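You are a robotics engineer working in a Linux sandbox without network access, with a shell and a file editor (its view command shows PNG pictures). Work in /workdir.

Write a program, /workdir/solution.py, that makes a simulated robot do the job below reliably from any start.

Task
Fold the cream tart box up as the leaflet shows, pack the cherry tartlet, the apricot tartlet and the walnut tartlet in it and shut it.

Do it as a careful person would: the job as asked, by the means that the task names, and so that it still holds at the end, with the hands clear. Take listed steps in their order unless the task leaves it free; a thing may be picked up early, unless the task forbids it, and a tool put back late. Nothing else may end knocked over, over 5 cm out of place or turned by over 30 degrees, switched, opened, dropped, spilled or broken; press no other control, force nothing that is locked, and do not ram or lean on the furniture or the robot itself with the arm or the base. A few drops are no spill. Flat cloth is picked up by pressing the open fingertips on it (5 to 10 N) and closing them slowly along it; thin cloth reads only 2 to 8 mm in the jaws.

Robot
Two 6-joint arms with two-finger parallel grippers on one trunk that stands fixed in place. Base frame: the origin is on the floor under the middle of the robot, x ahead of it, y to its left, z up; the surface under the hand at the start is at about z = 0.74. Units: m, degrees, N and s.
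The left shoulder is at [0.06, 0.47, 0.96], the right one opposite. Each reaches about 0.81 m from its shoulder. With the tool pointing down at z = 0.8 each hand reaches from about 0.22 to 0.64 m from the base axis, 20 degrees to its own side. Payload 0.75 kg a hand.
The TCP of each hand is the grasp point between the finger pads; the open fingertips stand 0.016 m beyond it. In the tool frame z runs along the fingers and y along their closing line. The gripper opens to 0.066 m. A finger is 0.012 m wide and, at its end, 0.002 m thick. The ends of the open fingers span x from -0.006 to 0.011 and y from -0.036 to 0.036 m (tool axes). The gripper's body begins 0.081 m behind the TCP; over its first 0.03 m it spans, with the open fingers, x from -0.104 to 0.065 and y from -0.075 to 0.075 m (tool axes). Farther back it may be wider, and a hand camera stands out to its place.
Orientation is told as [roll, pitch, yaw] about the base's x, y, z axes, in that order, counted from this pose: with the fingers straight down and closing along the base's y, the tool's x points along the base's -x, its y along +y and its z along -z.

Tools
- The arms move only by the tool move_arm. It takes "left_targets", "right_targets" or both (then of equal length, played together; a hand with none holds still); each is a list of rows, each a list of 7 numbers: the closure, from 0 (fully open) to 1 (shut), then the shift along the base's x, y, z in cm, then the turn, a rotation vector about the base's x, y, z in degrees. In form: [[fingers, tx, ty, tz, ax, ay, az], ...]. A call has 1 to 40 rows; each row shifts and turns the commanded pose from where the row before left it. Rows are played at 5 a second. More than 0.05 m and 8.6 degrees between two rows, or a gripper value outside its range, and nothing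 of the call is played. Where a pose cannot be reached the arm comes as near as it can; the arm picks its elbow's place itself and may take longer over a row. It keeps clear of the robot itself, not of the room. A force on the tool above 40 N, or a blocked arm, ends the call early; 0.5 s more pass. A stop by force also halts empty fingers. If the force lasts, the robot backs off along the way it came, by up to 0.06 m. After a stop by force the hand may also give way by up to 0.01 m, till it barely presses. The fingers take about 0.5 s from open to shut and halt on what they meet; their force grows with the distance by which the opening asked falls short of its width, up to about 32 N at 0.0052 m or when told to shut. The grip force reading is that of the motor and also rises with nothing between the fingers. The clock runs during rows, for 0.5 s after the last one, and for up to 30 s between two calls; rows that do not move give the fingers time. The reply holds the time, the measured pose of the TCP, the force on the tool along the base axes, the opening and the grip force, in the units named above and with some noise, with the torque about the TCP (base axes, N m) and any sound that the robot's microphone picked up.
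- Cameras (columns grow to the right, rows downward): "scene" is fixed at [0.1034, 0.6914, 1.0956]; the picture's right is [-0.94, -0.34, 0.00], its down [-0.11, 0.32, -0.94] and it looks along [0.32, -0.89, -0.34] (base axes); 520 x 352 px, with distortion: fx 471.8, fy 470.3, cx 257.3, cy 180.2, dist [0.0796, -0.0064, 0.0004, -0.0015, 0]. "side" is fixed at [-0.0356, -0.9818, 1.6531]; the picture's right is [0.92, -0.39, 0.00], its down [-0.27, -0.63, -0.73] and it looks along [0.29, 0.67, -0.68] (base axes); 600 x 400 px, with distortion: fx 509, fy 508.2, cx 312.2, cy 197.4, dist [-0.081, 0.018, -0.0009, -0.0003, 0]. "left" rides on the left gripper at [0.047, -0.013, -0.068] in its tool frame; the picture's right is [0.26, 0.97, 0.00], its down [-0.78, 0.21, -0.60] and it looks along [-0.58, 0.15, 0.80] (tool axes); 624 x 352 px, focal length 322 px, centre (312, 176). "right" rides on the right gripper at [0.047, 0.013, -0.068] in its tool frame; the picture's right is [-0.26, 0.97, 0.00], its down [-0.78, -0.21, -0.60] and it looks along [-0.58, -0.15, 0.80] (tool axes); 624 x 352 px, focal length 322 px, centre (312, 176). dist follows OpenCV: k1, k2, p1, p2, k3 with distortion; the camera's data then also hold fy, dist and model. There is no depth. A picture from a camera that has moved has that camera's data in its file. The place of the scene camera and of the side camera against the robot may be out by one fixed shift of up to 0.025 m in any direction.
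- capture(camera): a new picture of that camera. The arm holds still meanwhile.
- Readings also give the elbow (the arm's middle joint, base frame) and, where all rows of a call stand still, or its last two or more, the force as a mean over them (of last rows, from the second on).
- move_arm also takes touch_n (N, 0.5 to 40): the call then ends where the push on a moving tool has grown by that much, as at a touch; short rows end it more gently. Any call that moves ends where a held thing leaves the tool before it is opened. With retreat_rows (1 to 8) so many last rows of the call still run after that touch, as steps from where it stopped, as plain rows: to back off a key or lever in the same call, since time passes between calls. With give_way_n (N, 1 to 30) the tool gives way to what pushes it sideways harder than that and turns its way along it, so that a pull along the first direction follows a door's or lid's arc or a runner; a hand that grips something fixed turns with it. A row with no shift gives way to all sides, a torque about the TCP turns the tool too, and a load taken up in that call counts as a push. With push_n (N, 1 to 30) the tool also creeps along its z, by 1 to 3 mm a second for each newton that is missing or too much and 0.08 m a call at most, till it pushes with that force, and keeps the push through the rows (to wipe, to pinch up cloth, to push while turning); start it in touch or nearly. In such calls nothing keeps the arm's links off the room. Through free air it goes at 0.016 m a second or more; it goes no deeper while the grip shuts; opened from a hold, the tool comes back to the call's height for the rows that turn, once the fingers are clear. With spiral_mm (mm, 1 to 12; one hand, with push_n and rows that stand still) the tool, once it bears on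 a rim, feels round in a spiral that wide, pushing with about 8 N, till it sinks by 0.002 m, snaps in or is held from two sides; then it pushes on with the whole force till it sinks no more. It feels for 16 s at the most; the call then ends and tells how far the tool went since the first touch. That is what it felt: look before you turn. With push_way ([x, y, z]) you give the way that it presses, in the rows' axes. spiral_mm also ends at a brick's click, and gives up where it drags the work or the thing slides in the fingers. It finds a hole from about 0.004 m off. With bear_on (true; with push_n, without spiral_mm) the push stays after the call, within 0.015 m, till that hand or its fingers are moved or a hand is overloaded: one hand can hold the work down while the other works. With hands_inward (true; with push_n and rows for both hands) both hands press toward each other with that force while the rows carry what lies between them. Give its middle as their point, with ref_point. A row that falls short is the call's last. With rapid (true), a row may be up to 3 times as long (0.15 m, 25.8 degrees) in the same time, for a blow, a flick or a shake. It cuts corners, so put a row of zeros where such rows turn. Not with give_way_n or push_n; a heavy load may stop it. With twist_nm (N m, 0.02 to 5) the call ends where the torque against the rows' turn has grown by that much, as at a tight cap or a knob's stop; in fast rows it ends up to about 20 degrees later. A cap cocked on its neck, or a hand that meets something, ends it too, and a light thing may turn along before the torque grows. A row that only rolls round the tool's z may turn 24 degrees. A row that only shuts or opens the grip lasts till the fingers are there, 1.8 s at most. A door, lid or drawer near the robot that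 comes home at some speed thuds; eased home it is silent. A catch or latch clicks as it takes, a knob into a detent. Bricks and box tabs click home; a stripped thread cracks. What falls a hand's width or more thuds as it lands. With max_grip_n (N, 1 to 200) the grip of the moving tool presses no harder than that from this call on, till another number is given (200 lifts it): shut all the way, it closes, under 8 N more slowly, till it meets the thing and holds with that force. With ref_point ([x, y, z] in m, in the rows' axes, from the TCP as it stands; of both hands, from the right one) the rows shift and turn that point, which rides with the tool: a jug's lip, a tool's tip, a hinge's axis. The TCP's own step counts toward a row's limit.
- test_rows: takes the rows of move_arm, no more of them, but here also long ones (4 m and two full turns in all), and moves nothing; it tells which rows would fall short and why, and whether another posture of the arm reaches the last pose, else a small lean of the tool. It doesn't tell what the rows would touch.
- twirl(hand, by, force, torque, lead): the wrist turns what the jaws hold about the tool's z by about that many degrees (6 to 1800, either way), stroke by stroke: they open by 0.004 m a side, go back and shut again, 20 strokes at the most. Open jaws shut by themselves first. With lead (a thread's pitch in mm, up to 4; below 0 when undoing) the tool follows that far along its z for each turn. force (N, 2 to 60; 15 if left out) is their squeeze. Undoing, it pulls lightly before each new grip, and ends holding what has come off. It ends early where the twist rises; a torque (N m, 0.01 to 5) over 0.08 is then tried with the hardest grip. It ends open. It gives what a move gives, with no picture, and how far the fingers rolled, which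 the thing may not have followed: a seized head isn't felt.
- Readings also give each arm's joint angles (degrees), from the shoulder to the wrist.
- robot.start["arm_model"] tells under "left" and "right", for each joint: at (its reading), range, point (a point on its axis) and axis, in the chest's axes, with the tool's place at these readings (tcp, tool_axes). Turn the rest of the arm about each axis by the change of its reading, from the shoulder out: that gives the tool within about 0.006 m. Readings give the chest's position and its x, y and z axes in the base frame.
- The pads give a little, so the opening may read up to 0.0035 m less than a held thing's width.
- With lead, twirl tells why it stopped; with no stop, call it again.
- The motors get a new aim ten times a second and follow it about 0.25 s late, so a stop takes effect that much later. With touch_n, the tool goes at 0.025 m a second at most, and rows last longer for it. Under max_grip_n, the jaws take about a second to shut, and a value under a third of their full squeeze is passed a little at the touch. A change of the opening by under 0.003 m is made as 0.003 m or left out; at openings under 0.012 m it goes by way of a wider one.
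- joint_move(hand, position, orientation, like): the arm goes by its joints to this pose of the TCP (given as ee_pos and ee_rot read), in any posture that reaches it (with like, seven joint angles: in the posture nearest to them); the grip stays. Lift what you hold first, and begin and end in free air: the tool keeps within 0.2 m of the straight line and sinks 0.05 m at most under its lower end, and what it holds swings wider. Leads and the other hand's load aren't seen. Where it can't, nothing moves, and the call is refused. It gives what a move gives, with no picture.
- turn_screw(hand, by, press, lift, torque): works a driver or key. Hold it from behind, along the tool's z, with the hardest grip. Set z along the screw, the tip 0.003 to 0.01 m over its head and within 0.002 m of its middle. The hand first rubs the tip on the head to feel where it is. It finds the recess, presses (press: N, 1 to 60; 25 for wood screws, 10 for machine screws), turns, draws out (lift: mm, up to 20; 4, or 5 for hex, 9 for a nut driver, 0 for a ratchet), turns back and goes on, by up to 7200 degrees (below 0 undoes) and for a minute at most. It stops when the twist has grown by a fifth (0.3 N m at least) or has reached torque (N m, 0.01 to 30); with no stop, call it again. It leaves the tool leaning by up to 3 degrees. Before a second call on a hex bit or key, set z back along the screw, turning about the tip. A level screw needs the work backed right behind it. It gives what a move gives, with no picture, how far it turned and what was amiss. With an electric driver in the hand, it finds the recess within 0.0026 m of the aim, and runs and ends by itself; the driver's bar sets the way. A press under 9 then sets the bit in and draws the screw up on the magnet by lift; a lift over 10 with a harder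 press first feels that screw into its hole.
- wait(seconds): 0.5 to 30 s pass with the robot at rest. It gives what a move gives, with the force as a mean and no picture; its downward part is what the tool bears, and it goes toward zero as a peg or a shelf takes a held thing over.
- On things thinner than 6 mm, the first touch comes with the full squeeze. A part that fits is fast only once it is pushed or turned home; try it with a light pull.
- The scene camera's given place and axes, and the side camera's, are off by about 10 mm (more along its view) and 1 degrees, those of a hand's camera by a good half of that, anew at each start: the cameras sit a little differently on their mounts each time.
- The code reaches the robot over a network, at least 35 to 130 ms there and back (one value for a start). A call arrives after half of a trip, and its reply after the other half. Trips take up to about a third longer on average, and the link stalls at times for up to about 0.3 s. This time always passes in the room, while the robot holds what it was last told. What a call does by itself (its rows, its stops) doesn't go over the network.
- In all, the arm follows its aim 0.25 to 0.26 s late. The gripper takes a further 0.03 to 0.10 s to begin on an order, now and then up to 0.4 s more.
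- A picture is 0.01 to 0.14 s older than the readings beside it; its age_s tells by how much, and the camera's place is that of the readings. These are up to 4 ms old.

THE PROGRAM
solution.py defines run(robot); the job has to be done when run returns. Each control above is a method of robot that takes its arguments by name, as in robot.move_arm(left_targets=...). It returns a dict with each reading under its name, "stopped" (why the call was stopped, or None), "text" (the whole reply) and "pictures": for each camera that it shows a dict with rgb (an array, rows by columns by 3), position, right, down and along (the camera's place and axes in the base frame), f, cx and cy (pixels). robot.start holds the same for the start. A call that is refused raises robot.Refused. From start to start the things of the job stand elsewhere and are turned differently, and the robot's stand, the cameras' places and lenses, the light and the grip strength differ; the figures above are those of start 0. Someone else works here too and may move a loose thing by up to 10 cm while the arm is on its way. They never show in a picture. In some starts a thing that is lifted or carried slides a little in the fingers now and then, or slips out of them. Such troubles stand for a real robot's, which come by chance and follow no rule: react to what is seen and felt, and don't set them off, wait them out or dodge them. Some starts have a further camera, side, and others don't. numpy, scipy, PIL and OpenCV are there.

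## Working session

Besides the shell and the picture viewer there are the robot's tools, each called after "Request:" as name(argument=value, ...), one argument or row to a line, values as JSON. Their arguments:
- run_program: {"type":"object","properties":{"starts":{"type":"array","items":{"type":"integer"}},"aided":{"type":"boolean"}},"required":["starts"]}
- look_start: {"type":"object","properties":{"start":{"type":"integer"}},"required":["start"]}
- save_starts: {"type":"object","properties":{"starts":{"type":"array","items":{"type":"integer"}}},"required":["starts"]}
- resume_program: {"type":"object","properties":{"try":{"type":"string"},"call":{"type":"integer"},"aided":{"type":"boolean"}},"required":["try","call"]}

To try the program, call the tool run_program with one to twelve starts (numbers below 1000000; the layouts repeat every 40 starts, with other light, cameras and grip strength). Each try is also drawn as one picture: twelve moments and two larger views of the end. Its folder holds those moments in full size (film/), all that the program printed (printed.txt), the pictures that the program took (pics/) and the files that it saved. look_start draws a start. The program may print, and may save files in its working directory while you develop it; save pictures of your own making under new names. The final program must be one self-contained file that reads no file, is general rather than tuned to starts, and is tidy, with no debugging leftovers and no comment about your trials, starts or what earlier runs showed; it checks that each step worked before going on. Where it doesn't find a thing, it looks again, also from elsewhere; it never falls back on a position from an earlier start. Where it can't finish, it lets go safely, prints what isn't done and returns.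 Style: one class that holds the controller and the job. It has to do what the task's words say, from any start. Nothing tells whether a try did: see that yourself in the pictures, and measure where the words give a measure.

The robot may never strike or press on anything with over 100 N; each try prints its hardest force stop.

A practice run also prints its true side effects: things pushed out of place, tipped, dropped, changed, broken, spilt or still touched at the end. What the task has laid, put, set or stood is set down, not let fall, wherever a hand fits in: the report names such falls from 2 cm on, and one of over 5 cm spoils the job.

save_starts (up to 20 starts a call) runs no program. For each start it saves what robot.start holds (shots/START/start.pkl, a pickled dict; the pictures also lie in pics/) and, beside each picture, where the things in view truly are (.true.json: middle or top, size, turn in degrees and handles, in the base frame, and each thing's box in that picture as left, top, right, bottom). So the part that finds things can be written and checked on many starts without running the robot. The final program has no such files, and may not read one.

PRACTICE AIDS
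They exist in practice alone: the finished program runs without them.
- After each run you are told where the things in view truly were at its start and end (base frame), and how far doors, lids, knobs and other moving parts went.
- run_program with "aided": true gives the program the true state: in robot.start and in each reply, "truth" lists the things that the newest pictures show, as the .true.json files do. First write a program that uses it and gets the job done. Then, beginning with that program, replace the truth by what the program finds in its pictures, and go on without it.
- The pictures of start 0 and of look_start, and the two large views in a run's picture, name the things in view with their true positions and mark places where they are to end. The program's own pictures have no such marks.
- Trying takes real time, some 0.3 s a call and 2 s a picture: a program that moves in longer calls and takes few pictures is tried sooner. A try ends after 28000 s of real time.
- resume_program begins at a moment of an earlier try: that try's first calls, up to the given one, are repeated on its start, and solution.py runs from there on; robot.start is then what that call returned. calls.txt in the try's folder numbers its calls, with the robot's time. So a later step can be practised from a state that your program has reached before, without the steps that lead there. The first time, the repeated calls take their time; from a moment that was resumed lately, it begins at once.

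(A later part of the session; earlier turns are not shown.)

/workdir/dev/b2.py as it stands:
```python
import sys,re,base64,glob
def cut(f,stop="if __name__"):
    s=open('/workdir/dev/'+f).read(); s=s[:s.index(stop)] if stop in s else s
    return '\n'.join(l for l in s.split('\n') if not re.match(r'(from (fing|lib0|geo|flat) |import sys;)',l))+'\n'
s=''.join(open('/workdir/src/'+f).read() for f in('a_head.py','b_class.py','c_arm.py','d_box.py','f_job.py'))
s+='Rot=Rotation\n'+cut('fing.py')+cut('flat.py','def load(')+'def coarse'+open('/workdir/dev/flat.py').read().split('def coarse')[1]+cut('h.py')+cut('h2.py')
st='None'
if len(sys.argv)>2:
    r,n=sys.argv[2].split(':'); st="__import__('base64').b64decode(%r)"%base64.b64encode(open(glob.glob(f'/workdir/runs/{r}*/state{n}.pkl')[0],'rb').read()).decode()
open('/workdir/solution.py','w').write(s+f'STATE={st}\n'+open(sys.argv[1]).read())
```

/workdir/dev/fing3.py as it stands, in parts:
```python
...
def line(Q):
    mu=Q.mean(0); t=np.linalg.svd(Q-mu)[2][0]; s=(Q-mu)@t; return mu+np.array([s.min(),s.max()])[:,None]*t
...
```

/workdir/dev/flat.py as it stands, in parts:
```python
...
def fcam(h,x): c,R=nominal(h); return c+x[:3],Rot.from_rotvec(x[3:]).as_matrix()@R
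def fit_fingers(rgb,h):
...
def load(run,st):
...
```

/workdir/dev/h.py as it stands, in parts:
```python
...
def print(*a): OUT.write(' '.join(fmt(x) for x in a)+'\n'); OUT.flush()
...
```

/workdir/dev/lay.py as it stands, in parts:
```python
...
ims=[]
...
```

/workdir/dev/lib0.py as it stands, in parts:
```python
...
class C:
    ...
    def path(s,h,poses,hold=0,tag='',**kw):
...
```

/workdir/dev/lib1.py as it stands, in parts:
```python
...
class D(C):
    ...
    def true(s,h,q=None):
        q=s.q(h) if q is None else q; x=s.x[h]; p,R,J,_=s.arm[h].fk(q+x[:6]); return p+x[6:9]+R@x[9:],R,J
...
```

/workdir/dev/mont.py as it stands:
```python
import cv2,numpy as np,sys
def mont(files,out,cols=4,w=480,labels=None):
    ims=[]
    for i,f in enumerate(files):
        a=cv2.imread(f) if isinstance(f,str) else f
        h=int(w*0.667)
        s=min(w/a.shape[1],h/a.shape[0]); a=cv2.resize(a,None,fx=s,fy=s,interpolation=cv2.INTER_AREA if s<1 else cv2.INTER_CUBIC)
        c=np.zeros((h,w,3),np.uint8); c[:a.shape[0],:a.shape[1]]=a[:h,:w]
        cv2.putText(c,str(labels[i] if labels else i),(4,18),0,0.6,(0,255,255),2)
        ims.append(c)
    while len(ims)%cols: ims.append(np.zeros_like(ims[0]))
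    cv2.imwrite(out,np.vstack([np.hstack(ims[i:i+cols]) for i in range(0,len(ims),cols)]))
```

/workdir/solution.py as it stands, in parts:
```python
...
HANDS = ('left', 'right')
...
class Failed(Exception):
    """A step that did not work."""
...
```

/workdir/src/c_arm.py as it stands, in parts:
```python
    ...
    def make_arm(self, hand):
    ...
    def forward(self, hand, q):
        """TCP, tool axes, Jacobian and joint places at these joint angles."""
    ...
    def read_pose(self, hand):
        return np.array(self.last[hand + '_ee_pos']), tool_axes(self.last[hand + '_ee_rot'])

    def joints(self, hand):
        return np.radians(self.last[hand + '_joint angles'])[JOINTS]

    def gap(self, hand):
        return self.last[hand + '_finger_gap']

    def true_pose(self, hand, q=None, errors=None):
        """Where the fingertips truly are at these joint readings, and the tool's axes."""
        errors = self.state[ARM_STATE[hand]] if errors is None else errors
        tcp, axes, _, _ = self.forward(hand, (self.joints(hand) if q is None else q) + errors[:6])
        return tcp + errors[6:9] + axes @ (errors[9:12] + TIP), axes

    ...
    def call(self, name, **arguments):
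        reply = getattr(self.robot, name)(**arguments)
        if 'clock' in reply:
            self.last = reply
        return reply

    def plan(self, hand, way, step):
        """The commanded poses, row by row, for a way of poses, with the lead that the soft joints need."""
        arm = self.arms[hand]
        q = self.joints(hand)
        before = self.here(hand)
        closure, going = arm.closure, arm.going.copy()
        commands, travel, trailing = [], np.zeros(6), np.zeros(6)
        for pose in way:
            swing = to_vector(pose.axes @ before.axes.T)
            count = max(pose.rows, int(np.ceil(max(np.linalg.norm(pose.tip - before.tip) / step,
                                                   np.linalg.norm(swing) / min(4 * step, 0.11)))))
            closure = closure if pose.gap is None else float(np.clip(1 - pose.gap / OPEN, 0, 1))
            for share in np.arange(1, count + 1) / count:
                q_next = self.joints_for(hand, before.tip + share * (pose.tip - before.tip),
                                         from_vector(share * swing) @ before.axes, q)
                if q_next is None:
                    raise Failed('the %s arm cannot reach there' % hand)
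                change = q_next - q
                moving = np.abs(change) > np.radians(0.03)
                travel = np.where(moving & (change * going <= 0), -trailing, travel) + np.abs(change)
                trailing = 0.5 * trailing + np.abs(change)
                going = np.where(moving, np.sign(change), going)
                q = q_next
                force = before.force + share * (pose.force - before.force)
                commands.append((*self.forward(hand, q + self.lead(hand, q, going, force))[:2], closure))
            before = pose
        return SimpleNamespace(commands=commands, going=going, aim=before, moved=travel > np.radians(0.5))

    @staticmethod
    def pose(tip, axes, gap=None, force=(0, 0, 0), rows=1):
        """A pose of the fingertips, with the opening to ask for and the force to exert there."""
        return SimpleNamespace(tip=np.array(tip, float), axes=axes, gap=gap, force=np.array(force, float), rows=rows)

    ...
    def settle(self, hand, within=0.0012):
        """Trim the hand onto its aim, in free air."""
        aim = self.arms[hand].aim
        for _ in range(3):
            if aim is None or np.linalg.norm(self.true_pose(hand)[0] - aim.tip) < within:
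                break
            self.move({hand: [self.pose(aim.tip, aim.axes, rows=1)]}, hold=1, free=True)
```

View /workdir/v/a.png

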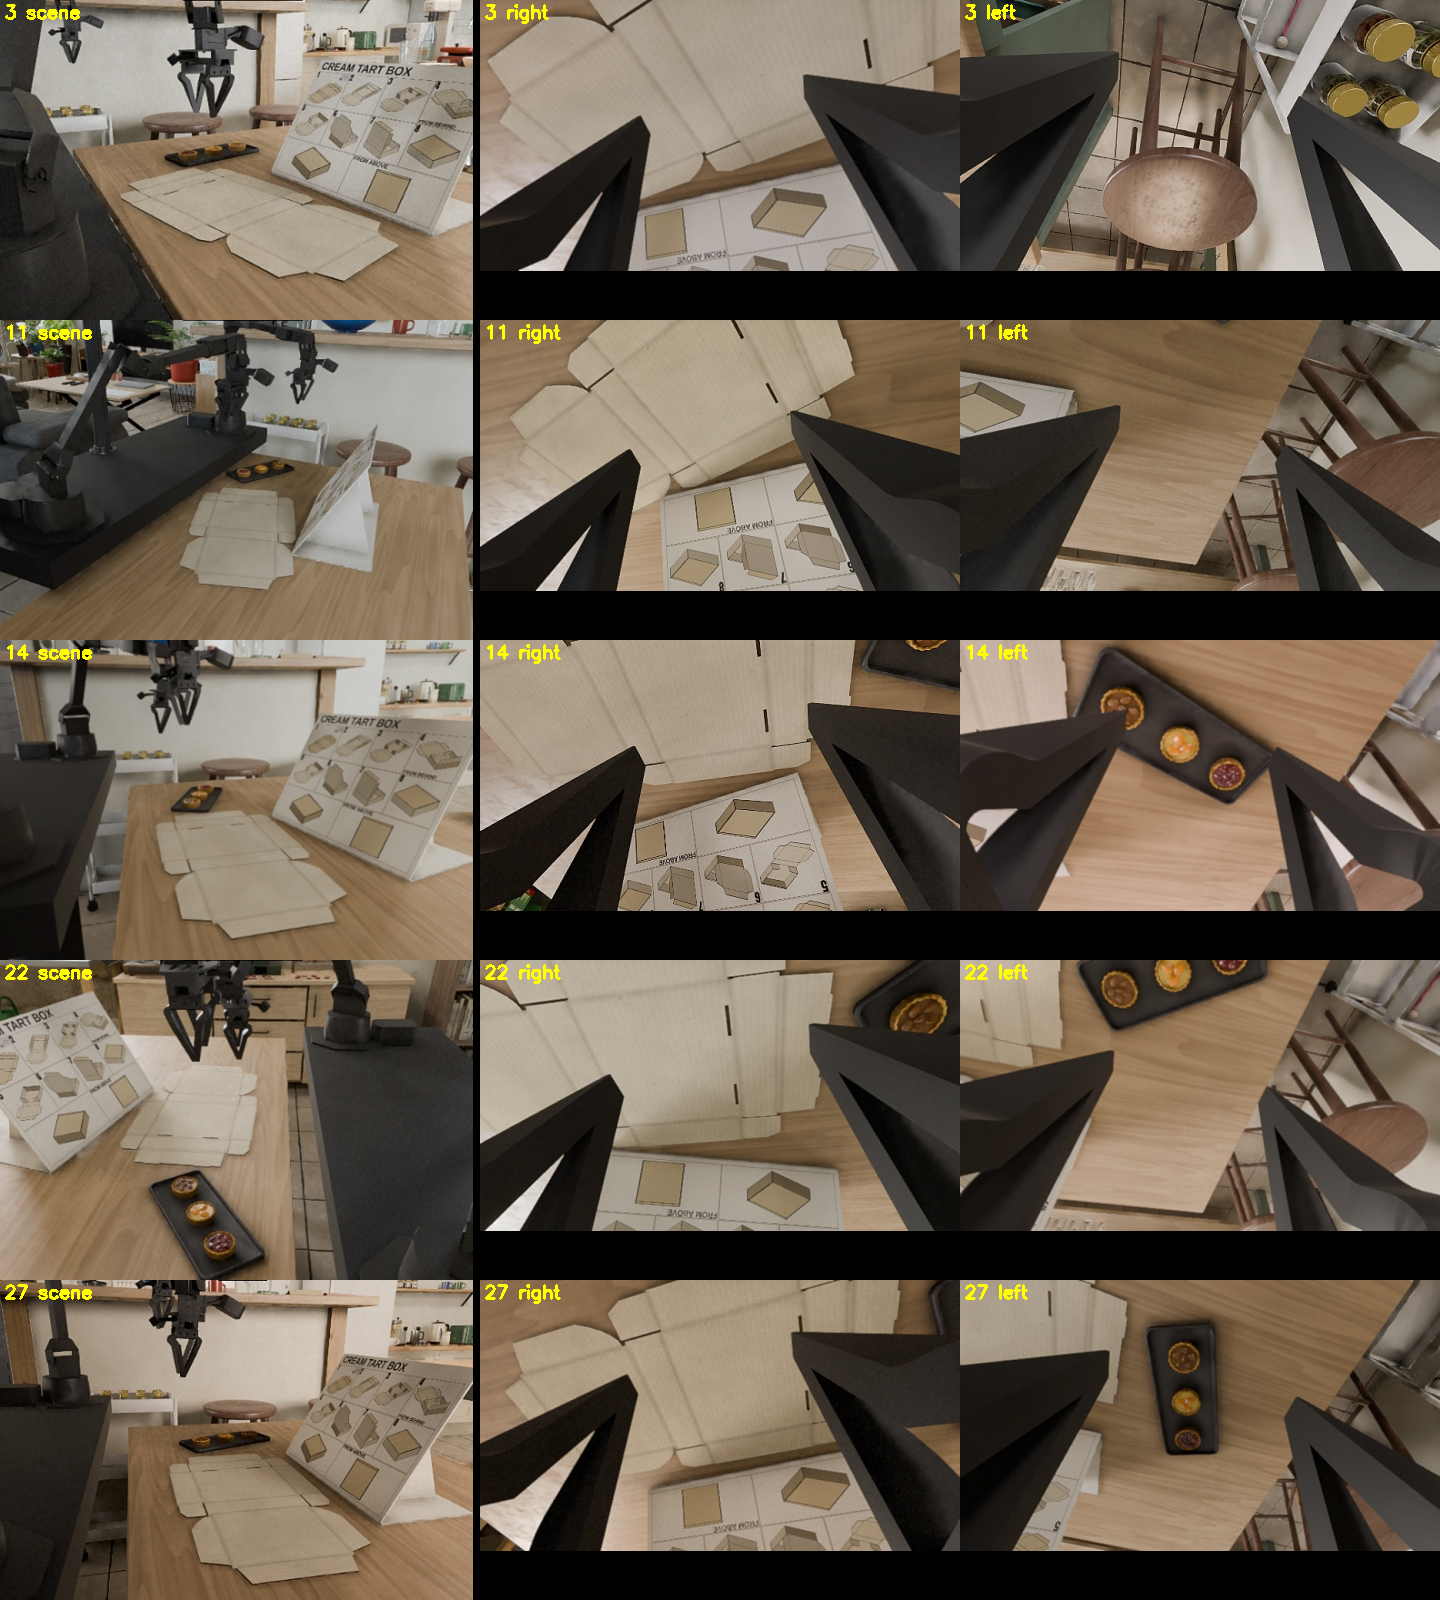

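```bash
cd /workdir && mkdir -p old && cp -r src old/src1 && cp -r dev/h.py dev/h2.py dev/b2.py old/ && mkdir -p data && for r in runs/06*; do mkdir -p data/$(basename $r); cp -r $r/pics $r/*.pkl data/$(basename $r)/; done
cat > src/a_head.py <<'E'
"""Fold the cream tart box as its leaflet shows, pack the three tartlets in it and shut it.

The hand cameras keep one estimate up to date: where the box lies, how far each crease is bent, and how far
each arm's readings are out. Every fold is planned from that estimate, overbent because card springs back,
and looked at again before the next one begins.
"""
import re
from types import SimpleNamespace

import cv2
import numpy as np
from scipy.spatial.transform import Rotation

LEFT, RIGHT = HANDS = ('left', 'right')
X, Y, Z = np.eye(3)
MM = 0.001
TABLE = 0.740
CARD = 0.003

JOINTS = [0, 1, 3, 4, 5, 6]              # the third joint reading is a fixed dummy
OPEN = 0.066
TIP = np.array([0.0045, 0.0, 0.016])     # midway between the fingertips, tool axes

# How far a joint trails its command: friction (rad), and the parts that grow with the
# gravity torque of one kilogram at the hand (rad per N m); then its stiffness (N m per rad).
FRICTION = np.radians([0.275, 0.06, 0.55, 0.14, 0.177, 0.366])
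LOAD_FRICTION = np.radians([0, 0.149, 0, 0, 0, 0])
SAG = np.radians([0, 0.276, 0.139, 0.8, 0.175, 0])
STIFFNESS = np.array([65.0, 265.0, 227.0, 25.0, 45.0, 10.0])

# The estimate: the box's x, y and yaw; 14 crease angles; for each arm six joint errors, a shift of its base
# and one of its tool; and the shift and turn by which the camera is out in one picture alone.
BOX, CREASES, JITTER = slice(0, 3), slice(3, 17), slice(41, 47)
ARM = {LEFT: slice(17, 29), RIGHT: slice(29, 41)}
ARM_SPREAD = np.array([0.015, 0.008, 0.008, 0.05, 0.035, 0.04] + [0.004] * 3 + [0.001] * 3)
ARM_DRIFT = np.array([0.0002] * 3 + [0.0008] * 3 + [0.0003] * 3 + [0.0] * 3)
JITTER_SPREAD = np.array([0.0006] * 3 + [0.003] * 3)

CELL = 0.002                             # the table as a grid
GRID = np.dstack(np.meshgrid(np.arange(0.1, 0.8, CELL), np.arange(-0.7, 0.6, CELL), indexing='ij'))


def unit(vector):
    vector = np.asarray(vector, float)
    return vector / np.maximum(np.linalg.norm(vector, axis=-1, keepdims=True), 1e-12)


def polar(radius, degrees):
    return radius * np.array([np.cos(np.radians(degrees)), np.sin(np.radians(degrees))])


def from_vector(vector):
    return Rotation.from_rotvec(vector).as_matrix()


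def to_vector(matrix):
    return Rotation.from_matrix(matrix).as_rotvec()


def turn(axis, degrees):
    return from_vector(np.radians(degrees) * unit(axis))


def tool_axes(roll_pitch_yaw):
    """The tool's axes (columns) for an orientation as the robot tells it."""
    return Rotation.from_euler('xyz', roll_pitch_yaw, degrees=True).as_matrix() @ np.diag([-1.0, 1.0, -1.0])


def hand_axes(back, facing):
    """Tool axes, given the way from the fingertips to the wrist and the side that the hand camera sees."""
    z = -unit(back)
    x = -unit(facing - z * (z @ facing))
    return np.column_stack([x, np.cross(z, x), z])


def pose(tip, axes, gap=None, force=(0, 0, 0), rows=1):
    """A pose of the fingertips, with the opening to ask for, the force to exert and the fewest rows to take."""
    return SimpleNamespace(tip=np.array(tip, float), axes=axes, gap=gap, force=np.array(force, float), rows=rows)


def shifted(start, shift=0.0, rows=1, force=(0, 0, 0), gap=None):
    return pose(start.tip + shift, start.axes, start.gap if gap is None else gap, force, rows)


def lattice(*ranges):
    """All combinations of the values, one to a row."""
    return np.stack(np.meshgrid(*ranges, indexing='ij'), -1).reshape(-1, len(ranges))


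def either_way(reach, step):
    return step * np.arange(-round(reach / step), round(reach / step) + 1)


def project(camera, points):
    local = (points - camera.place) @ camera.axes
    return camera.centre + camera.focal * local[..., :2] / np.maximum(local[..., 2:], 1e-3)


def sample(image, pixels):
    """The image's values at a table of pixels, with NaN outside it."""
    return cv2.remap(image, np.clip(pixels, -9, 9999).astype(np.float32), None, cv2.INTER_LINEAR, borderValue=np.nan)


def make_panels():
    """The blank in mm: u points away from the robot, v toward the front wall.

    Each panel has its parent, a point of its crease, its way outward from there, and its convex outline."""
    def mirrored(*half):
        return [*half, *[(-u, v) for u, v in half[::-1]]]

    def sided(sign, *outline):
        return [(sign * u, v) for u, v in outline[::sign]]

    panels = {
        'base': (None, (0, 0), (0, 0), mirrored((97.5, -91.6), (97.5, 91.6))),
        'front wall': ('base', (0, 91.6), (0, 1), mirrored((97.7, 91.6), (97.7, 141.6))),
        'wall top': ('front wall', (0, 141.6), (0, 1), mirrored((94.2, 141.6), (94.0, 148.5))),
        'inner wall': ('wall top', (0, 148.5), (0, 1), mirrored((94.0, 148.5), (92.2, 194.9))),
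        'back wall': ('base', (0, -91.6), (0, -1), mirrored((97.5, -141.6), (97.5, -91.6))),
        'lid': ('back wall', (0, -141.6), (0, -1), mirrored((93.3, -314), (93.3, -141.6))),
        'flap': ('lid', (0, -314), (0, -1), mirrored((77, -356.7), (88, -314)))}
    for side, sign in (('far', 1), ('near', -1)):
        panels[side + ' side'] = ('base', (sign * 97.5, 0), (sign, 0), sided(
            sign, (97.5, -88.4), (147.9, -88.4), (147.9, 88.4), (97.5, 88.4)))
        panels[side + ' front ear'] = (side + ' side', (sign * 97.5, 88.2), (0, 1), sided(
            sign, (99.8, 88.2), (146, 88.2), (146, 128.5), (136, 147), (99.8, 147)))
        panels[side + ' back ear'] = (side + ' side', (sign * 97.5, -88.2), (0, -1), sided(
            sign, (100, -145.9), (135.5, -145.9), (146, -126.5), (146, -88.2), (100, -88.2)))
        panels[side + ' wing'] = ('lid', (sign * 93, -141.6), (sign, 0), sided(
            sign, (93, -307.8), (135, -291.5), (135, -193), (122.6, -170.6), (111.5, -157.5), (101, -149.7), (93, -148)))
    return {name: SimpleNamespace(parent=parent, crease=np.array([*crease, 1.5]) * MM, out=np.array([*out, 0.0]),
                                  outline=np.array(outline) * MM, number=number, index=2 + number)
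            for number, (name, (parent, crease, out, outline)) in enumerate(panels.items())}


def make_slabs():
    """The blank as convex slabs (panels, tabs and slots) for casting rays, and points along the slabs' edges."""
    shapes = [(panel.number, panel.outline, True) for panel in PANELS.values()]
    corners = np.array([(1, -1), (1, 1), (-1, 1), (-1, -1)])
    for sign in (1, -1):
        shapes.append((PANELS['inner wall'].number, ((sign * 54.5, 196.4) + corners * (17, 1.5)) * MM, True))
        shapes.append((PANELS['base'].number, ((sign * 53.2, 84.65) + corners * (17.7, 1.95)) * MM, False))
    planes, points = [], []
    for owner, outline, card in shapes:
        top = CARD if card else 1.02 * CARD
        sides = [(*Z, top, card), (*-Z, 0, card)]
        for start, end in zip(outline, np.roll(outline, -1, 0)):
            along, length = unit(end - start), np.linalg.norm(end - start)
            out = np.array([along[1], -along[0]])
            joined = any(cv2.pointPolygonTest(np.float32(other / MM), tuple((start + end) / 2 / MM + out), True) > 0
                         for _, other, _ in shapes)
            sides.append((*out, 0, out @ start, card and joined))
            count = int(length / 0.007)
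            points += [(*(start + (k + 0.5) / count * (end - start)), z, *along, 0, owner, joined and card)
                       for k in range(count) for z in (0, top)]
        planes.append(sides + sides[:1] * (9 - len(sides)))
    planes, points = np.array(planes), np.array(points)
    return (SimpleNamespace(owner=[shape[0] for shape in shapes], normal=planes[..., :3], offset=planes[..., 3],
                            card=planes[..., 4] > 0),
            SimpleNamespace(point=points[:, :3], along=points[:, 3:6], owner=points[:, 6].astype(int),
                            crease=points[:, 7] > 0))


def make_chains():
    """For each panel, the panels whose creases move it."""
    chains = np.eye(len(PANELS), dtype=bool)
    for panel in PANELS.values():
        if panel.parent:
            chains[panel.number] |= chains[PANELS[panel.parent].number]
    return chains


def make_finger_edges():
    """Points on the outline of the open fingers as their camera sees it, and the outline's way there (tool axes)."""
    points, ways = [], []
    for sign in (-1, 1):
        corners = np.array([(15.3, 48.7, -14), (9.1, 36, 16), (9.1, 33, 16), (-0.4, 33, 16.1), (-13.1, 36.5, -18.9)])
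        corners = corners * (MM, sign * MM, MM)
        for start, count in ((0, 16), (2, 8), (3, 16)):
            way = corners[start + 1] - corners[start]
            points += [corners[start] + share * way for share in np.linspace(1 / count, 1 - 1 / count, count)]
            ways += [sign * unit(way)] * count
    return SimpleNamespace(point=np.array(points), along=np.array(ways))


PANELS = make_panels()
SLABS, EDGES = make_slabs()
CHAINS = make_chains()
FINGER_EDGES = make_finger_edges()
E
cat > src/b_class.py <<'E'


class Packer:
    """Controller and job."""

    def __init__(self, robot):
        self.robot, self.last = robot, robot.start
        self.state, spread = np.zeros(JITTER.stop), np.zeros(JITTER.stop)
        spread[CREASES], spread[ARM[LEFT]], spread[ARM[RIGHT]] = 0.002, ARM_SPREAD, ARM_SPREAD
        self.doubt = np.diag(spread ** 2)
        self.arms, self.mounts = {}, {}
        self.heard = ''
        for hand in HANDS:
            self.make_arm(hand)
E
cat > src/d_box.py <<'E'

    # ------------------------------------------------------------------ the box's shape

    def frames(self, state=None):
        """For each panel, the rotation and the shift that carry it from the flat blank to where it is."""
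        state = self.state if state is None else state
        axes = np.cross([panel.out for panel in PANELS.values()], Z)
        axes[0] = Z
        rotations = from_vector(axes * state[2:CREASES.stop, None])
        shifts = np.tile([*state[:2], TABLE], (len(PANELS), 1))
        for panel in list(PANELS.values())[1:]:
            parent, bend = PANELS[panel.parent].number, rotations[panel.number]
            shifts[panel.number] = shifts[parent] + rotations[parent] @ (panel.crease - bend @ panel.crease)
            rotations[panel.number] = rotations[parent] @ bend
        return rotations, shifts

    def angle(self, name):
        return np.degrees(self.state[PANELS[name].index])

    def expect(self, name, degrees, spread):
        """Take a crease to be bent about so far, till a picture tells better."""
        index = PANELS[name].index
        self.doubt[index], self.doubt[:, index] = 0, 0
        self.state[index], self.doubt[index, index] = np.radians(degrees), np.radians(spread) ** 2

    def touched(self):
        """Allow for the box having slid a little."""
        self.doubt[BOX, BOX] += np.diag([0.008, 0.008, 0.05]) ** 2

    def box_axes(self):
        return from_vector(self.state[2] * Z)

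    def box_point(self, u=0, v=0, z=0):
        """A point in mm from the middle of the box's base, with z from the table."""
        return np.r_[self.state[:2], TABLE] + self.box_axes() @ np.array([u, v, z]) * MM

    def crease(self, name, along=0.0, facing=Y):
        """A panel's crease, at so many mm along it from its point. `facing` (blank axes) tells which way is along."""
        panel = PANELS[name]
        rotation, shift = (part[PANELS[panel.parent].number] for part in self.frames())
        return SimpleNamespace(point=shift + rotation @ (panel.crease + facing * along * MM), along=rotation @ facing,
                               out=rotation @ panel.out, plane=rotation @ np.column_stack([panel.out, Z]))

    @staticmethod
    def astride(crease, place, lean, width=0, finger=0, gap=None, force=(0, 0), rows=3):
        """A pose with the jaws across a crease, leaning inward by `lean`.

        `place` (mm outward and up from the crease) is that of the outer (1) or inner (-1) fingertip or of
        the point between them (0) when the jaws stand `width` apart."""
        middle = np.array(place) - finger * polar(width / 2, lean)
        return pose(crease.point + crease.plane @ middle * MM, hand_axes(crease.plane @ polar(1, 90 + lean), crease.along),
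                    (width if gap is None else gap) * MM, crease.plane @ force, rows)

    @staticmethod
    def cast(frames, origin, rays):
        """How many ray lengths away each ray meets the box, and whether it meets a cream face there."""
        rotations, shifts = (part[SLABS.owner] for part in frames)
        normals = np.einsum('sij,skj->ski', rotations, SLABS.normal)
        room = SLABS.offset + np.einsum('ski,si->sk', normals, shifts - origin)
        slope = (rays @ normals.reshape(-1, 3).T).reshape(-1, *room.shape) + 1e-12
        reach = room / slope
        enter = np.where(slope < 0, reach, -np.inf)
        first = enter.max(2)
        first[(first < 0) | (first > np.where(slope > 0, reach, np.inf).min(2))] = np.inf
        ray, slab = np.arange(len(rays)), first.argmin(1)
        return first[ray, slab], np.isfinite(first[ray, slab]) & SLABS.card[slab, enter[ray, slab].argmax(1)]
E
cat > src/e_eyes.py <<'E'

    # ------------------------------------------------------------------ seeing

    @staticmethod
    def in_picture(camera, points, along):
        """Edge points as pixels, with the edge's normal there and the pixels it moves by for each metre (`pull`)."""
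        local = (points - camera.place) @ camera.axes
        sheet = np.cross(local, along @ camera.axes)
        sheet /= np.maximum(np.linalg.norm(sheet[:, :2], axis=1, keepdims=True), 1e-12)
        return SimpleNamespace(point=points, pixel=project(camera, points), normal=sheet[:, :2],
                               pull=sheet @ camera.axes.T * camera.focal / np.maximum(local[:, 2:], 1e-3))

    @staticmethod
    def find_steps(image, edges, reach):
        """How many pixels along each edge's normal the image falls most steeply, and by how much it falls."""
        offsets = either_way(min(np.max(reach), 40) + 2, 0.5)
        values = sample(image, edges.pixel[:, None] + offsets[:, None] * edges.normal[:, None])
        fall, offsets = np.nan_to_num(values[:, :-4] - values[:, 4:]), offsets[3:-3]
        before, here, after = fall[:, :-2], fall[:, 1:-1], fall[:, 2:]
        peaks = here * (here >= before) * (here >= after)
        best = np.arange(len(fall)), np.argmax(peaks * np.maximum(1 - (offsets / reach[:, None]) ** 2 / 1.5, 0), 1)
        between = (before - after)[best] / np.minimum((before - 2 * here + after)[best], -1e-6)
        return offsets[best[1]] + 0.25 * np.clip(between, -1, 1), peaks[best] * (np.abs(offsets[best[1]]) <= reach)

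    def fit_mount(self, hand, picture):
        """Find how the camera sits on the hand from where its picture shows the open fingers."""
        tcp, axes = self.read_pose(hand)
        given = axes.T @ np.column_stack([picture['right'], picture['down'], picture['along']])
        mount = SimpleNamespace(place=axes.T @ (picture['position'] - tcp), axes=from_vector(to_vector(given)),
                                focal=picture['f'], centre=np.array([picture['cx'], picture['cy']]))
        dark = -np.sqrt(picture['rgb'].astype(np.float32).mean(2))
        smooth = cv2.GaussianBlur(dark, (0, 0), 1.2)
        normal = self.in_picture(mount, FINGER_EDGES.point, FINGER_EDGES.along).normal
        error = np.zeros(6)
        for reach, step, width in ((15, 1.5, 4), (2, 0.5, 2)):
            trials = error[:3] + lattice(*[either_way(reach, step) * MM] * 3)
            pixels = project(mount, FINGER_EDGES.point - trials[:, None])
            fall = sample(smooth, pixels - width * normal) - sample(smooth, pixels + width * normal)
            error[:3] = trials[np.argmax(np.nansum(np.clip(fall, -1, 2.5), 1))]
        mount.place = mount.place + error[:3]
        prior = np.diag([140.0] * 3 + [100.0] * 3) ** 2
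        for reach in (4, 4, 3, 2, 2, 1.5, 1.5, 1.5):
            edges = self.in_picture(mount, FINGER_EDGES.point, FINGER_EDGES.along)
            offset, fall = self.find_steps(dark, edges, np.full(len(normal), reach))
            slopes = -np.c_[edges.pull, np.cross(edges.point - mount.place, edges.pull)]
            weighted = slopes.T * np.clip((fall - 0.7) / 1.5, 0, 1) ** 2 / np.hypot(1, offset / 0.3)
            change = np.linalg.solve(weighted @ slopes + prior, weighted @ offset - prior @ error)
            error += change
            mount.place, mount.axes = mount.place + change[:3], from_vector(change[3:]) @ mount.axes
        fingers = np.zeros(dark.shape, np.uint8)
        for sign in (-1, 1):
            corners = [(x, sign * (33 + y), 16 - up) for up in (0, 62)
                       for x in (-0.4 - 0.4 * up, 9.1 + 0.25 * up) for y in (0.08 * up, 3 + 0.45 * up)]
            cv2.fillConvexPoly(fingers, cv2.convexHull(np.int32(project(mount, np.array(corners) * MM))), 1)
        mount.fingers = cv2.dilate(fingers, np.ones((7, 7), np.uint8))
        self.mounts[hand] = mount

    def camera(self, view, state):
        """The camera that took a view, according to an estimate."""
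        mount = self.mounts[view.hand]
        tip, axes = self.true_pose(view.hand, view.joints, state[ARM[view.hand]])
        axes = from_vector(state[JITTER][3:]) @ axes
        return SimpleNamespace(place=tip + state[JITTER][:3] + axes @ (mount.place - TIP), axes=axes @ mount.axes,
                               focal=mount.focal, centre=mount.centre)

    def photograph(self, hand):
        """A picture by an open hand: `cream` is high on card, `golden` on pastry, and both are NaN on the robot."""
        picture = self.call('capture', camera=hand)['pictures'][hand]
        if hand not in self.mounts:
            self.fit_mount(hand, picture)
        view = SimpleNamespace(hand=hand, joints=self.joints(hand))
        camera, hidden = self.camera(view, self.state), self.mounts[hand].fingers.copy()
        other = LEFT if hand == RIGHT else RIGHT
        tip, axes = self.true_pose(other)
        elbow, _, wrist = self.forward(other, self.joints(other))[3][2:5]
        half = self.gap(other) / 2 / MM
        balls = [(tip + axes @ (x, sign * y, -up) * MM, radius * MM) for sign in (-1, 1) for x, y, up, radius in (
            (0, half, 5, 12), (0, half + 6, 28, 20), (0, half + 12, 62, 30), (0, 45, 115, 42), (-65, 0, 130, 42))]
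        balls += [(wrist + share * (end - wrist), 0.05) for end in (elbow, (tip + wrist) / 2)
                  for share in np.linspace(0, 1, 7)]
        for middle, radius in balls:
            depth = (middle - camera.place) @ camera.axes[:, 2]
            if depth > 0.5 * np.linalg.norm(middle - camera.place):
                size = camera.focal * radius * np.linalg.norm(middle - camera.place) / depth ** 2
                cv2.circle(hidden, np.int32(project(camera, middle)).tolist(), int(size), 1, -1)
        logs = np.log(cv2.GaussianBlur(picture['rgb'].astype(np.float32), (0, 0), 0.7) + 6)
        logs[hidden > 0] = np.nan
        red, green, blue = logs.transpose(2, 0, 1)
        view.cream, view.golden = 3.5 * (green - red) + blue - 0.75 * green, red - blue
        return view

    def outline(self, view, state, panels):
        """The points of these panels' edges where the view should show card on one side and none on the other."""
        frames, camera = self.frames(state), self.camera(view, state)
        rotations, shifts = (part[EDGES.owner] for part in frames)
        edges = self.in_picture(camera, np.einsum('nij,nj->ni', rotations, EDGES.point) + shifts,
                                np.einsum('nij,nj->ni', rotations, EDGES.along))
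        beside = edges.pixel[:, None] + np.array([[-3], [3]]) * edges.normal[:, None]
        scale = np.linalg.norm(edges.pull, axis=1)
        chosen = np.flatnonzero(panels[EDGES.owner] & np.isfinite(sample(view.cream, beside)).all(1) & (scale < 1e4))
        rays, across = edges.point[chosen] - camera.place, 1.2 * edges.pull[chosen] / scale[chosen, None] ** 2
        reach, card = self.cast(frames, camera.place, np.vstack([rays, rays - across, rays + across]))
        card = card.reshape(3, -1).astype(int)
        sign = (card[1] - card[2]) * (reach[:len(rays)] > 0.998)
        chosen, sign = chosen[sign != 0], sign[sign != 0, None]
        return SimpleNamespace(point=edges.point[chosen], pixel=edges.pixel[chosen], normal=sign * edges.normal[chosen],
                               pull=sign * edges.pull[chosen], scale=scale[chosen], owner=EDGES.owner[chosen],
                               crease=EDGES.crease[chosen], count=len(chosen), camera=camera, frames=frames)

    def slide_to_fit(self, view, state, panels, reach, swing, step):
        """The estimate with the box shifted and turned to where its outline fits the view best."""
        edges = self.outline(view, state, panels)
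        if edges.count < 10:
            return state
        some = slice(None, None, 1 + edges.count // 200)
        middle, across = np.r_[state[:2], TABLE], 0.8 * step * unit(edges.pull[some])
        shifts = lattice(either_way(reach, step), either_way(reach, step), [0])
        yaws, scores = either_way(np.radians(swing), step / 0.17), []
        for yaw in yaws:
            inside, outside = (sample(view.cream, project(
                edges.camera, (edges.point[some] + side * across - middle) @ from_vector(yaw * Z).T
                + middle + shifts[:, None])) for side in (-1, 1))
            scores.append(np.nansum(np.clip((inside - outside) / 0.45, -1, 1), 1)
                          - 3 * (shifts ** 2).sum(1) / reach ** 2 - 3 * (yaw / yaws[-1]) ** 2)
        yaw, shift = np.unravel_index(np.argmax(scores), (len(yaws), len(shifts)))
        state = state.copy()
        state[BOX] += [*shifts[shift, :2], yaws[yaw]]
        return state

    def bend_to_fit(self, view, state, panel, panels):
        """The estimate with one crease bent to where these panels fit the view best."""
        spread = np.sqrt(self.doubt[panel.index, panel.index])
        length = np.max((EDGES.point[panels[EDGES.owner]] - panel.crease) @ panel.out)
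        trials, scores = [], []
        for change in either_way(2.5 * spread, 0.0018 / length):
            trial = state.copy()
            trial[panel.index] = max(self.state[panel.index] + change, -0.02)
            edges, score = self.outline(view, trial, panels), 0
            if edges.count:
                fall = self.find_steps(view.cream, edges, np.maximum(0.0012 * edges.scale, 1.2))[1]
                score = np.sum(np.clip(fall / 0.25, 0, 1) - 0.45)
            trials.append(trial)
            scores.append(score - 0.5 * (change / spread) ** 2)
        return trials[np.argmax(scores)]

    def slopes(self, view, state, edges):
        """How many pixels each edge point moves by for each unit of each figure of the estimate."""
        def turning(middle):
            return np.cross(edges.point - middle, edges.pull)

        slopes = np.zeros((edges.count, len(state)))
        slopes[:, :2] = edges.pull[:, :2]
        for panel in PANELS.values():
            rotation, shift = (part[panel.number] for part in edges.frames)
            axis = rotation @ np.cross(panel.out, Z) if panel.parent else Z
            slopes[:, panel.index] = CHAINS[edges.owner, panel.number] * (turning(shift + rotation @ panel.crease) @ axis)
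        tcp, axes, jacobian, _ = self.forward(view.hand, view.joints + state[ARM[view.hand]][:6])
        slopes[:, JITTER] = -np.c_[edges.pull, turning(tcp + axes @ TIP)]
        slopes[:, ARM[view.hand]] = -np.c_[np.c_[edges.pull, turning(tcp)] @ jacobian, edges.pull, edges.pull @ axes]
        return slopes

    def refine(self, view, state, doubt, panels, reaches):
        """Kalman update of the estimate by the edges found within ever smaller reaches (mm) of a first guess."""
        fit = SimpleNamespace(state=state, doubt=doubt, found=np.zeros(len(PANELS)), sought=np.zeros(len(PANELS)))
        for reach in reaches:
            edges = self.outline(view, fit.state, panels)
            if edges.count < 5:
                break
            window = np.maximum(reach * MM * edges.scale, 2.0)
            offset, fall = self.find_steps(view.cream, edges, window)
            slopes = self.slopes(view, fit.state, edges)
            noise = np.hypot(1.0, np.where(edges.crease, 0.0016, 0.0008) * edges.scale)
            trust, miss = np.clip((fall - 0.1) / 0.15, 0, 1) / noise ** 2, 0 * offset
            for _ in range(4):
                weighted = slopes.T * trust / (1 + (miss / (0.3 * window)) ** 2)
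                fit.doubt = np.linalg.solve(np.eye(len(state)) + doubt @ weighted @ slopes, doubt)
                state = self.state + fit.doubt @ weighted @ (offset + slopes @ (fit.state - self.state))
                miss = offset - slopes @ (state - fit.state)
            fit.state = state
            fit.found = np.bincount(edges.owner, (fall > 0.12) & (np.abs(miss) < 0.75 * window), len(PANELS))
            fit.sought = np.bincount(edges.owner, minlength=len(PANELS))
        fit.share = fit.found.sum() / max(fit.sought.sum(), 1)
        fit.score = fit.found.sum() - 0.5 * fit.sought.sum()
        return fit

    def match(self, view, reach=0.0, swing=30):
        """Fit the estimate to a view. With `reach`, the box may lie that far from where it is thought to."""
        state, doubt = self.state, self.doubt.copy()
        spread = np.sqrt(np.diag(doubt))
        unsure = np.r_[False, spread[CREASES] > np.radians(2.9)]
        sure = ~CHAINS[:, unsure].any(1)
        if reach:
            doubt[BOX, BOX] += np.diag([reach, reach, 0.5]) ** 2
            for share in (1, 0.25):
                state = self.slide_to_fit(view, state, sure, share * reach, share * swing, 0.011)
        if spread[ARM[view.hand]][3:6].max() > 0.02:
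            reaches = (24, 18, 12, 8, 5, 3, 2)
        else:
            state, reaches = self.slide_to_fit(view, state, sure, 0.021, 7, 0.003), (4, 3, 2)
        state = self.refine(view, state, doubt, sure, reaches).state
        for panel in PANELS.values():
            if unsure[panel.number]:
                unsure[panel.number] = False
                state = self.bend_to_fit(view, state, panel, CHAINS[:, panel.number] & ~CHAINS[:, unsure].any(1))
        return self.refine(view, state, doubt, ~unsure, (3, 2, 1.5, 1.5))
E
python3 - <<'E'
import re
s=open('/workdir/src/c_arm.py').read()
s=s.replace('ARM_STATE','ARM').replace('raise Failed(','raise RuntimeError(').replace('self.pose(','pose(')
s=re.sub(r"    @staticmethod\n    def pose\(.*?\n\n","",s,flags=re.S)
s=s.replace("        for pose in way:\n","        for goal in way:\n")
a=s.index("        for goal in way"); b=s.index("        return SimpleNamespace(commands=commands")
s=s[:a]+re.sub(r'\bpose\b','goal',s[a:b])+s[b:]
s=s.replace("            self.last = reply\n","            self.last = reply\n        self.heard += reply.get('heard') or ''\n")
open('/workdir/src/c_arm.py','w').write(s)
E
cat > dev/off.py <<'E'
import pickle,types,numpy as np,glob,json,time,sys
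src=''.join(open(f).read() for f in sorted(glob.glob('/workdir/src/*.py')))
open('/tmp/whole.py','w').write(src); exec(compile(src,'/tmp/whole.py','exec'))
np.set_printoptions(suppress=True,linewidth=200,precision=3)
def packer(n=8):
    st=pickle.load(open(f'/workdir/shots/{n}/start.pkl','rb'))
    return Packer(types.SimpleNamespace(start=st,capture=lambda camera:st))
def draw(c,view,rgb,state,k=2):
    im=cv2.resize((255*(rgb[...,::-1]/255.)**0.8).astype(np.uint8),None,fx=k,fy=k,interpolation=cv2.INTER_CUBIC)
    m=cv2.resize(np.isnan(view.cream).astype(np.uint8),None,fx=k,fy=k,interpolation=cv2.INTER_NEAREST)>0; im[m]=im[m]*0.7+(50,0,0)
    e=c.outline(view,state,np.ones(15,bool))
    if e.count:
        o,f=c.find_steps(view.cream,e,np.maximum(0.0015*e.scale,2))
        for p,n,ok in zip(e.pixel,e.normal,f>0.12):
            a=(p+0.5)*k-0.5; cv2.line(im,tuple(int(v) for v in a*16),tuple(int(v) for v in (a+2*k*n)*16),(0,200,0) if ok else (0,0,255),1,cv2.LINE_AA,4)
    return im
E
cat > dev/t1.py <<'E'
exec(open('/workdir/dev/off.py').read())
sys.path.insert(0,'/workdir/dev')
import flat
from mont import mont
T=json.load(open('dev/poses.json')); ims=[]
for n in range(0,40,3):
    c=packer(n); h='right'; t0=time.time(); v=c.photograph(h); rgb=c.last['pictures'][h]['rgb']
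    x=flat.fit_fingers(rgb,h)[0]; cc,RR=flat.fcam(h,x); m=c.mounts[h]; t0=time.time()
    c.state[:3]=0.38,-0.12,0
    f=c.match(v,0.22,45); t=T[str(n)]
    print(n,(1e3*(m.place-cc)).round(1),np.degrees(to_vector(m.axes@RR.T)).round(2),'|',round(f.share,2),f.sought.sum(),(1e3*(f.state[:2]-t['c'])).round(0),round(np.degrees(f.state[2])-t['yaw'],1),np.degrees(f.state[29:35]).round(1),round(time.time()-t0,1))
    ims.append(draw(c,v,rgb,f.state,1))
mont(ims[:12],'v/a.png',3,560)
E
python3 dev/t1.py
```

```text
0 [ 0.  -0.2  0. ] [-0.08  0.01 -0.05] | 1.0 147 [11. -6.] 1.3 [ 0.   0.1  0.1 -2.7 -1.3 -0.1] 0.9
3 [0.1 0.5 0.2] [ 0.26 -0.1   0.15] | 0.93 171 [ 4. -5.] -2.0 [-0.   0.1  0.1 -1.2 -0.7  0.1] 0.6
6 [ 0.1 -0.2  0. ] [-0.08 -0.07 -0.04] | 0.99 138 [ 2. 10.] 3.7 [-0.  -0.1 -0.1  3.1 -2.1 -0.1] 1.2
9 [ 0.1 -0.   0.1] [-0.02 -0.11 -0.01] | 1.0 153 [-2. -7.] -4.6 [-0.   0.2  0.2 -3.1  2.1 -0. ] 1.1
12 [-0.  0. -0.] [0.02 0.05 0.01] | 1.0 122 [ -3. -10.] -5.9 [ 0.   0.3  0.2 -0.7  0.8 -0. ] 1.2
15 [-0.1 -0.2 -0.1] [-0.11  0.12 -0.07] | 1.0 149 [-7.  1.] 1.1 [ 0.   0.2  0.1 -0.2  1.2 -0.1] 0.9
18 [ 0.1 -0.1  0.1] [-0.07 -0.07 -0.02] | 0.95 144 [ -2. -11.] -3.4 [ 0.   0.3  0.2 -3.2  1.3 -0. ] 1.0
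21 [ 0.1 -0.1  0. ] [-0.05 -0.04 -0.05] | 0.99 149 [-4.  2.] 1.0 [-0.   0.   0.   0.6  0.2  0. ] 0.7
24 [ 0.1 -0.3  0.1] [-0.13 -0.07 -0.1 ] | 0.94 124 [10. -4.] 1.5 [-0.   0.1  0.  -1.3 -2.4  0.1] 0.7
27 [ 0.1 -0.1  0. ] [-0.04 -0.05 -0.02] | 1.0 218 [-8.  7.] 1.2 [0.  0.  0.  2.  0.6 0. ] 0.6
30 [-0.1  0.  -0. ] [0.02 0.13 0.  ] | 0.99 152 [ 2. -2.] 1.4 [ 0.   0.1  0.1 -1.1  0.3  0. ] 0.8
33 [ 0.1 -0.1  0.1] [-0.02 -0.05 -0.04] | 0.99 118 [ 7. -0.] 2.9 [-0.   0.1  0.  -0.3 -1.4  0.1] 0.7
36 [ 0.1 -0.2  0.1] [-0.08 -0.05 -0.03] | 0.9 145 [-11.   2.] -0.3 [ 0.   0.1  0.1  2.   1.8 -0.1] 0.8
39 [-0.  -0.1 -0. ] [-0.04  0.07 -0.04] | 1.0 115 [-3. -1.] -0.6 [ 0.   0.1  0.   0.4  0.6 -0.1] 0.7
```

View /workdir/v/a.png

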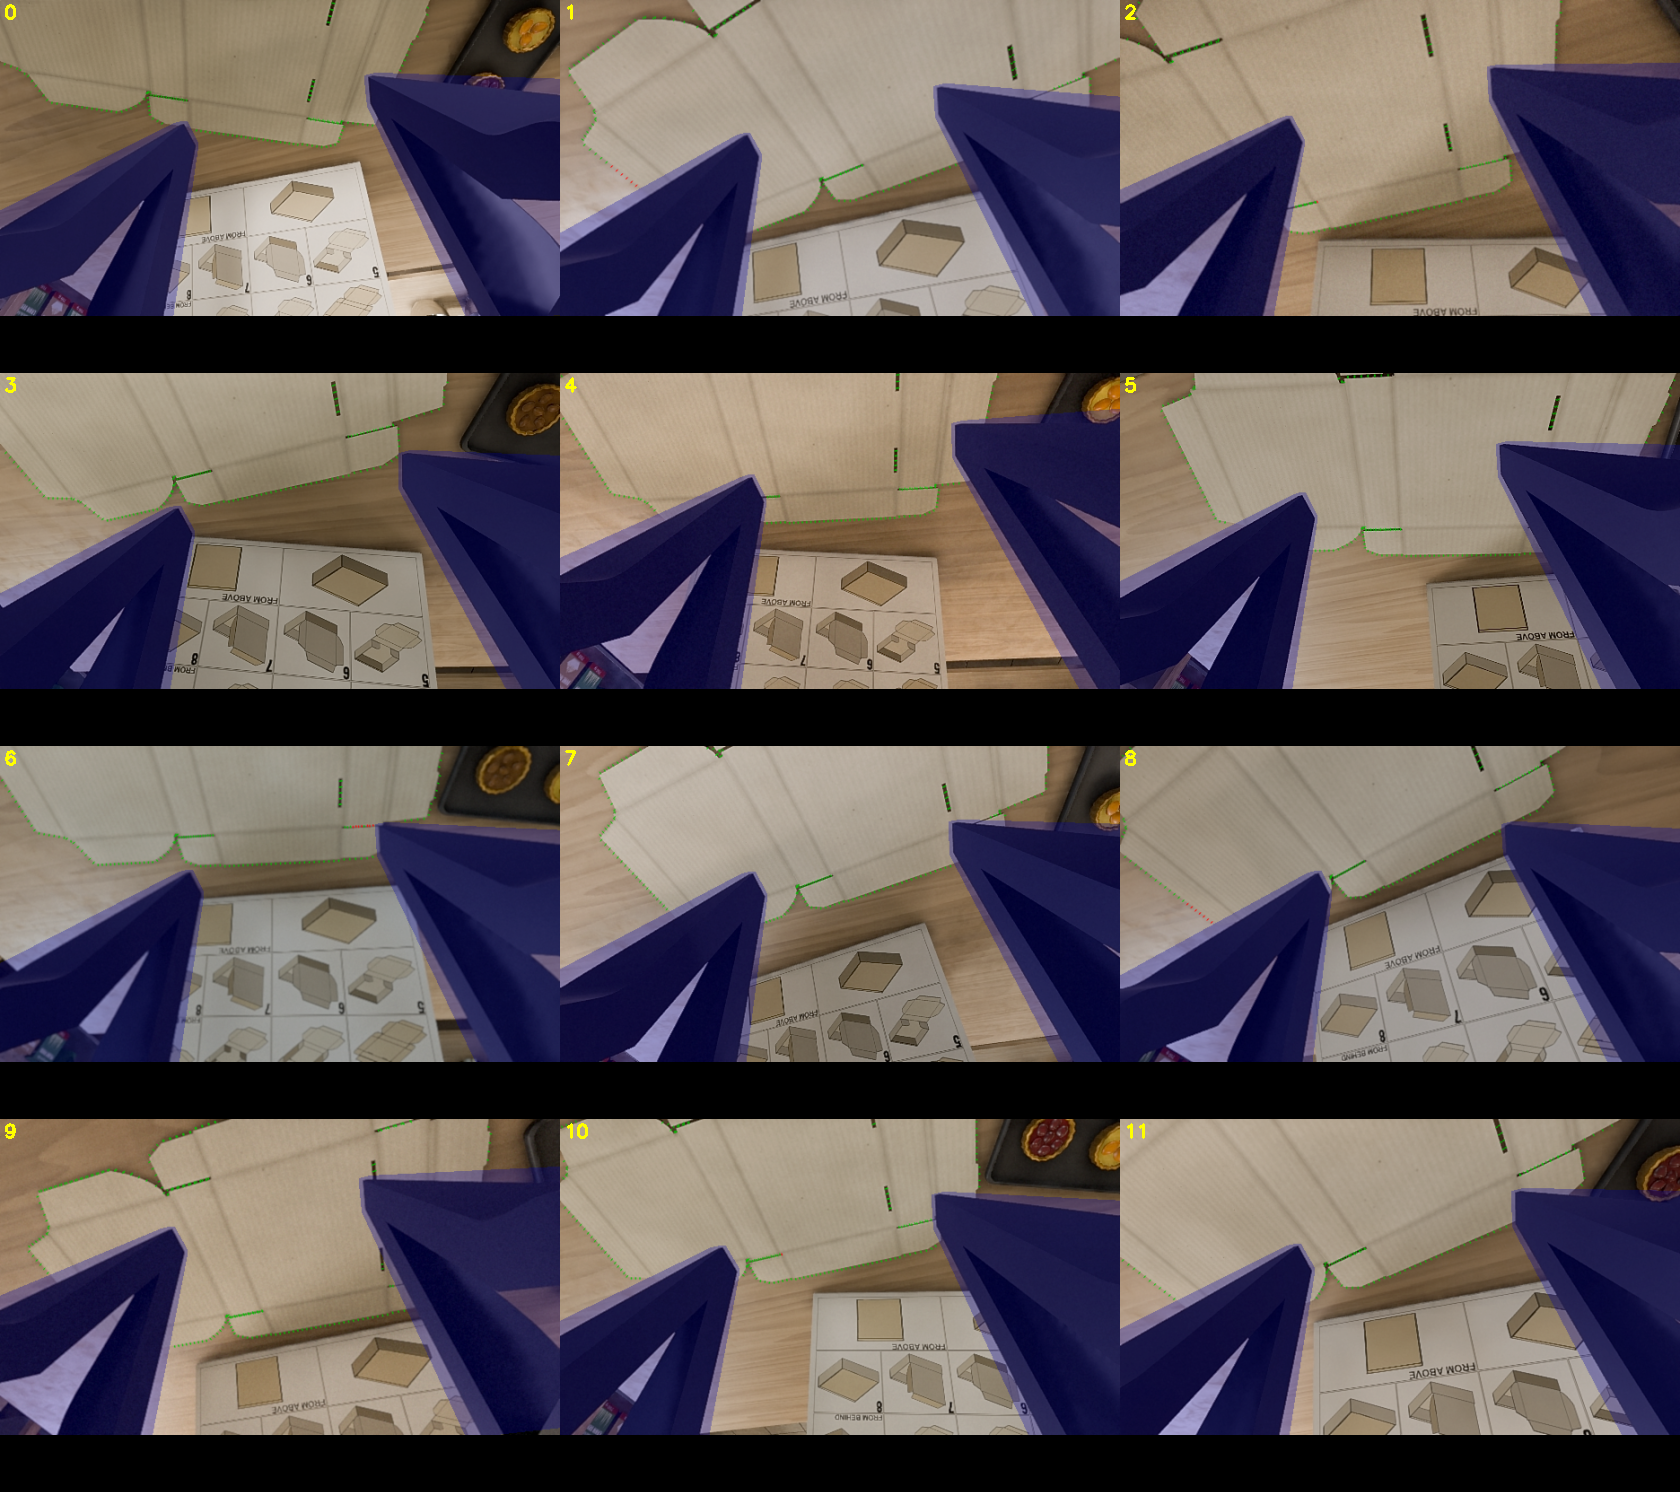

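```bash
cd /workdir && python3 - <<'E'
import json,glob,numpy as np
T=json.load(open('dev/poses.json')); L={}
for n in range(40):
    th={}
    for f in glob.glob(f'shots/{n}/pics/*.true.json'):
        for t in json.load(open(f))['things']: th[t['name']]=t
    o=[k for k in th if 'box' not in k and 'tartlet' not in k and 'tray' not in k]
    tr=th.get('black baking tray'); ta=sorted([t['centre'][:2] for k,t in th.items() if 'tartlet' in k and 'centre' in t],key=lambda p:p[1])
    L[n]=dict(box=[*T[str(n)]['c'],T[str(n)]['yaw']],tray=[*tr['centre'][:2],tr['yaw']] if tr else None,tarts=ta)
    print(n,'%.0f %.0f %.0f |'%(T[str(n)]['c'][0]*100,T[str(n)]['c'][1]*100,T[str(n)]['yaw']),' '.join('%.0f,%.0f'%(p[0]*100,p[1]*100) for p in (ta[0],ta[-1])),o or '',end=' ;; ' if n%2==0 else '\n')
json.dump(L,open('dev/lay.json','w'))
E
```

```text
0 33 -13 -26 | 47,15 33,24  ;; 1 40 -8 -3 | 43,21 48,37 
2 46 -13 -28 | 40,12 38,28  ;; 3 43 -10 15 | 48,20 65,22 ['lid']
4 34 -23 2 | 40,6 49,20  ;; 5 37 -1 2 | 37,26 29,40 
6 35 -3 -2 | 28,29 42,38  ;; 7 37 -6 8 | 40,27 56,32 
8 39 -6 -11 | 57,21 42,27  ;; 9 33 -18 6 | 41,11 48,26 
10 29 -6 14 | 37,24 35,40  ;; 11 36 -6 19 | 23,24 31,38 
12 36 -6 -4 | 44,24 29,30  ;; 13 33 -4 -7 | 40,22 35,37 
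14 45 -24 2 | 41,3 48,18  ;; 15 47 -16 -13 | 51,10 35,12 
16 35 -14 4 | 39,14 29,26  ;; 17 42 -7 -14 | 63,18 50,28 
18 34 -16 -6 | 41,10 46,26  ;; 19 34 -6 -17 | 34,26 49,31 
20 33 -16 -12 | 44,10 29,17  ;; 21 36 -15 7 | 54,11 38,16 
22 46 -11 -2 | 43,18 35,32  ;; 23 34 -7 -11 | 42,21 38,37 
24 35 -6 14 | 24,21 38,29  ;; 25 32 -17 -1 | 48,11 36,21 
26 33 -16 -3 | 24,13 36,23  ;; 27 47 -6 -0 | 43,24 58,29 
28 36 -4 -16 | 30,23 46,24  ;; 29 37 -12 -6 | 29,14 46,16 
30 39 -19 -0 | 41,8 47,23  ;; 31 36 -4 16 | 27,22 31,38 
32 42 -16 -11 | 53,10 54,26  ;; 33 33 -11 11 | 45,13 32,23 
34 29 -17 -1 | 31,14 44,24  ;; 35 40 -7 10 | 47,19 50,35 
36 40 -14 -10 | 53,15 39,24  ;; 37 34 -17 -10 | 38,13 38,30 
38 34 -15 -5 | 23,16 39,17  ;; 39 35 -12 -14 | 59,16 43,16 
```

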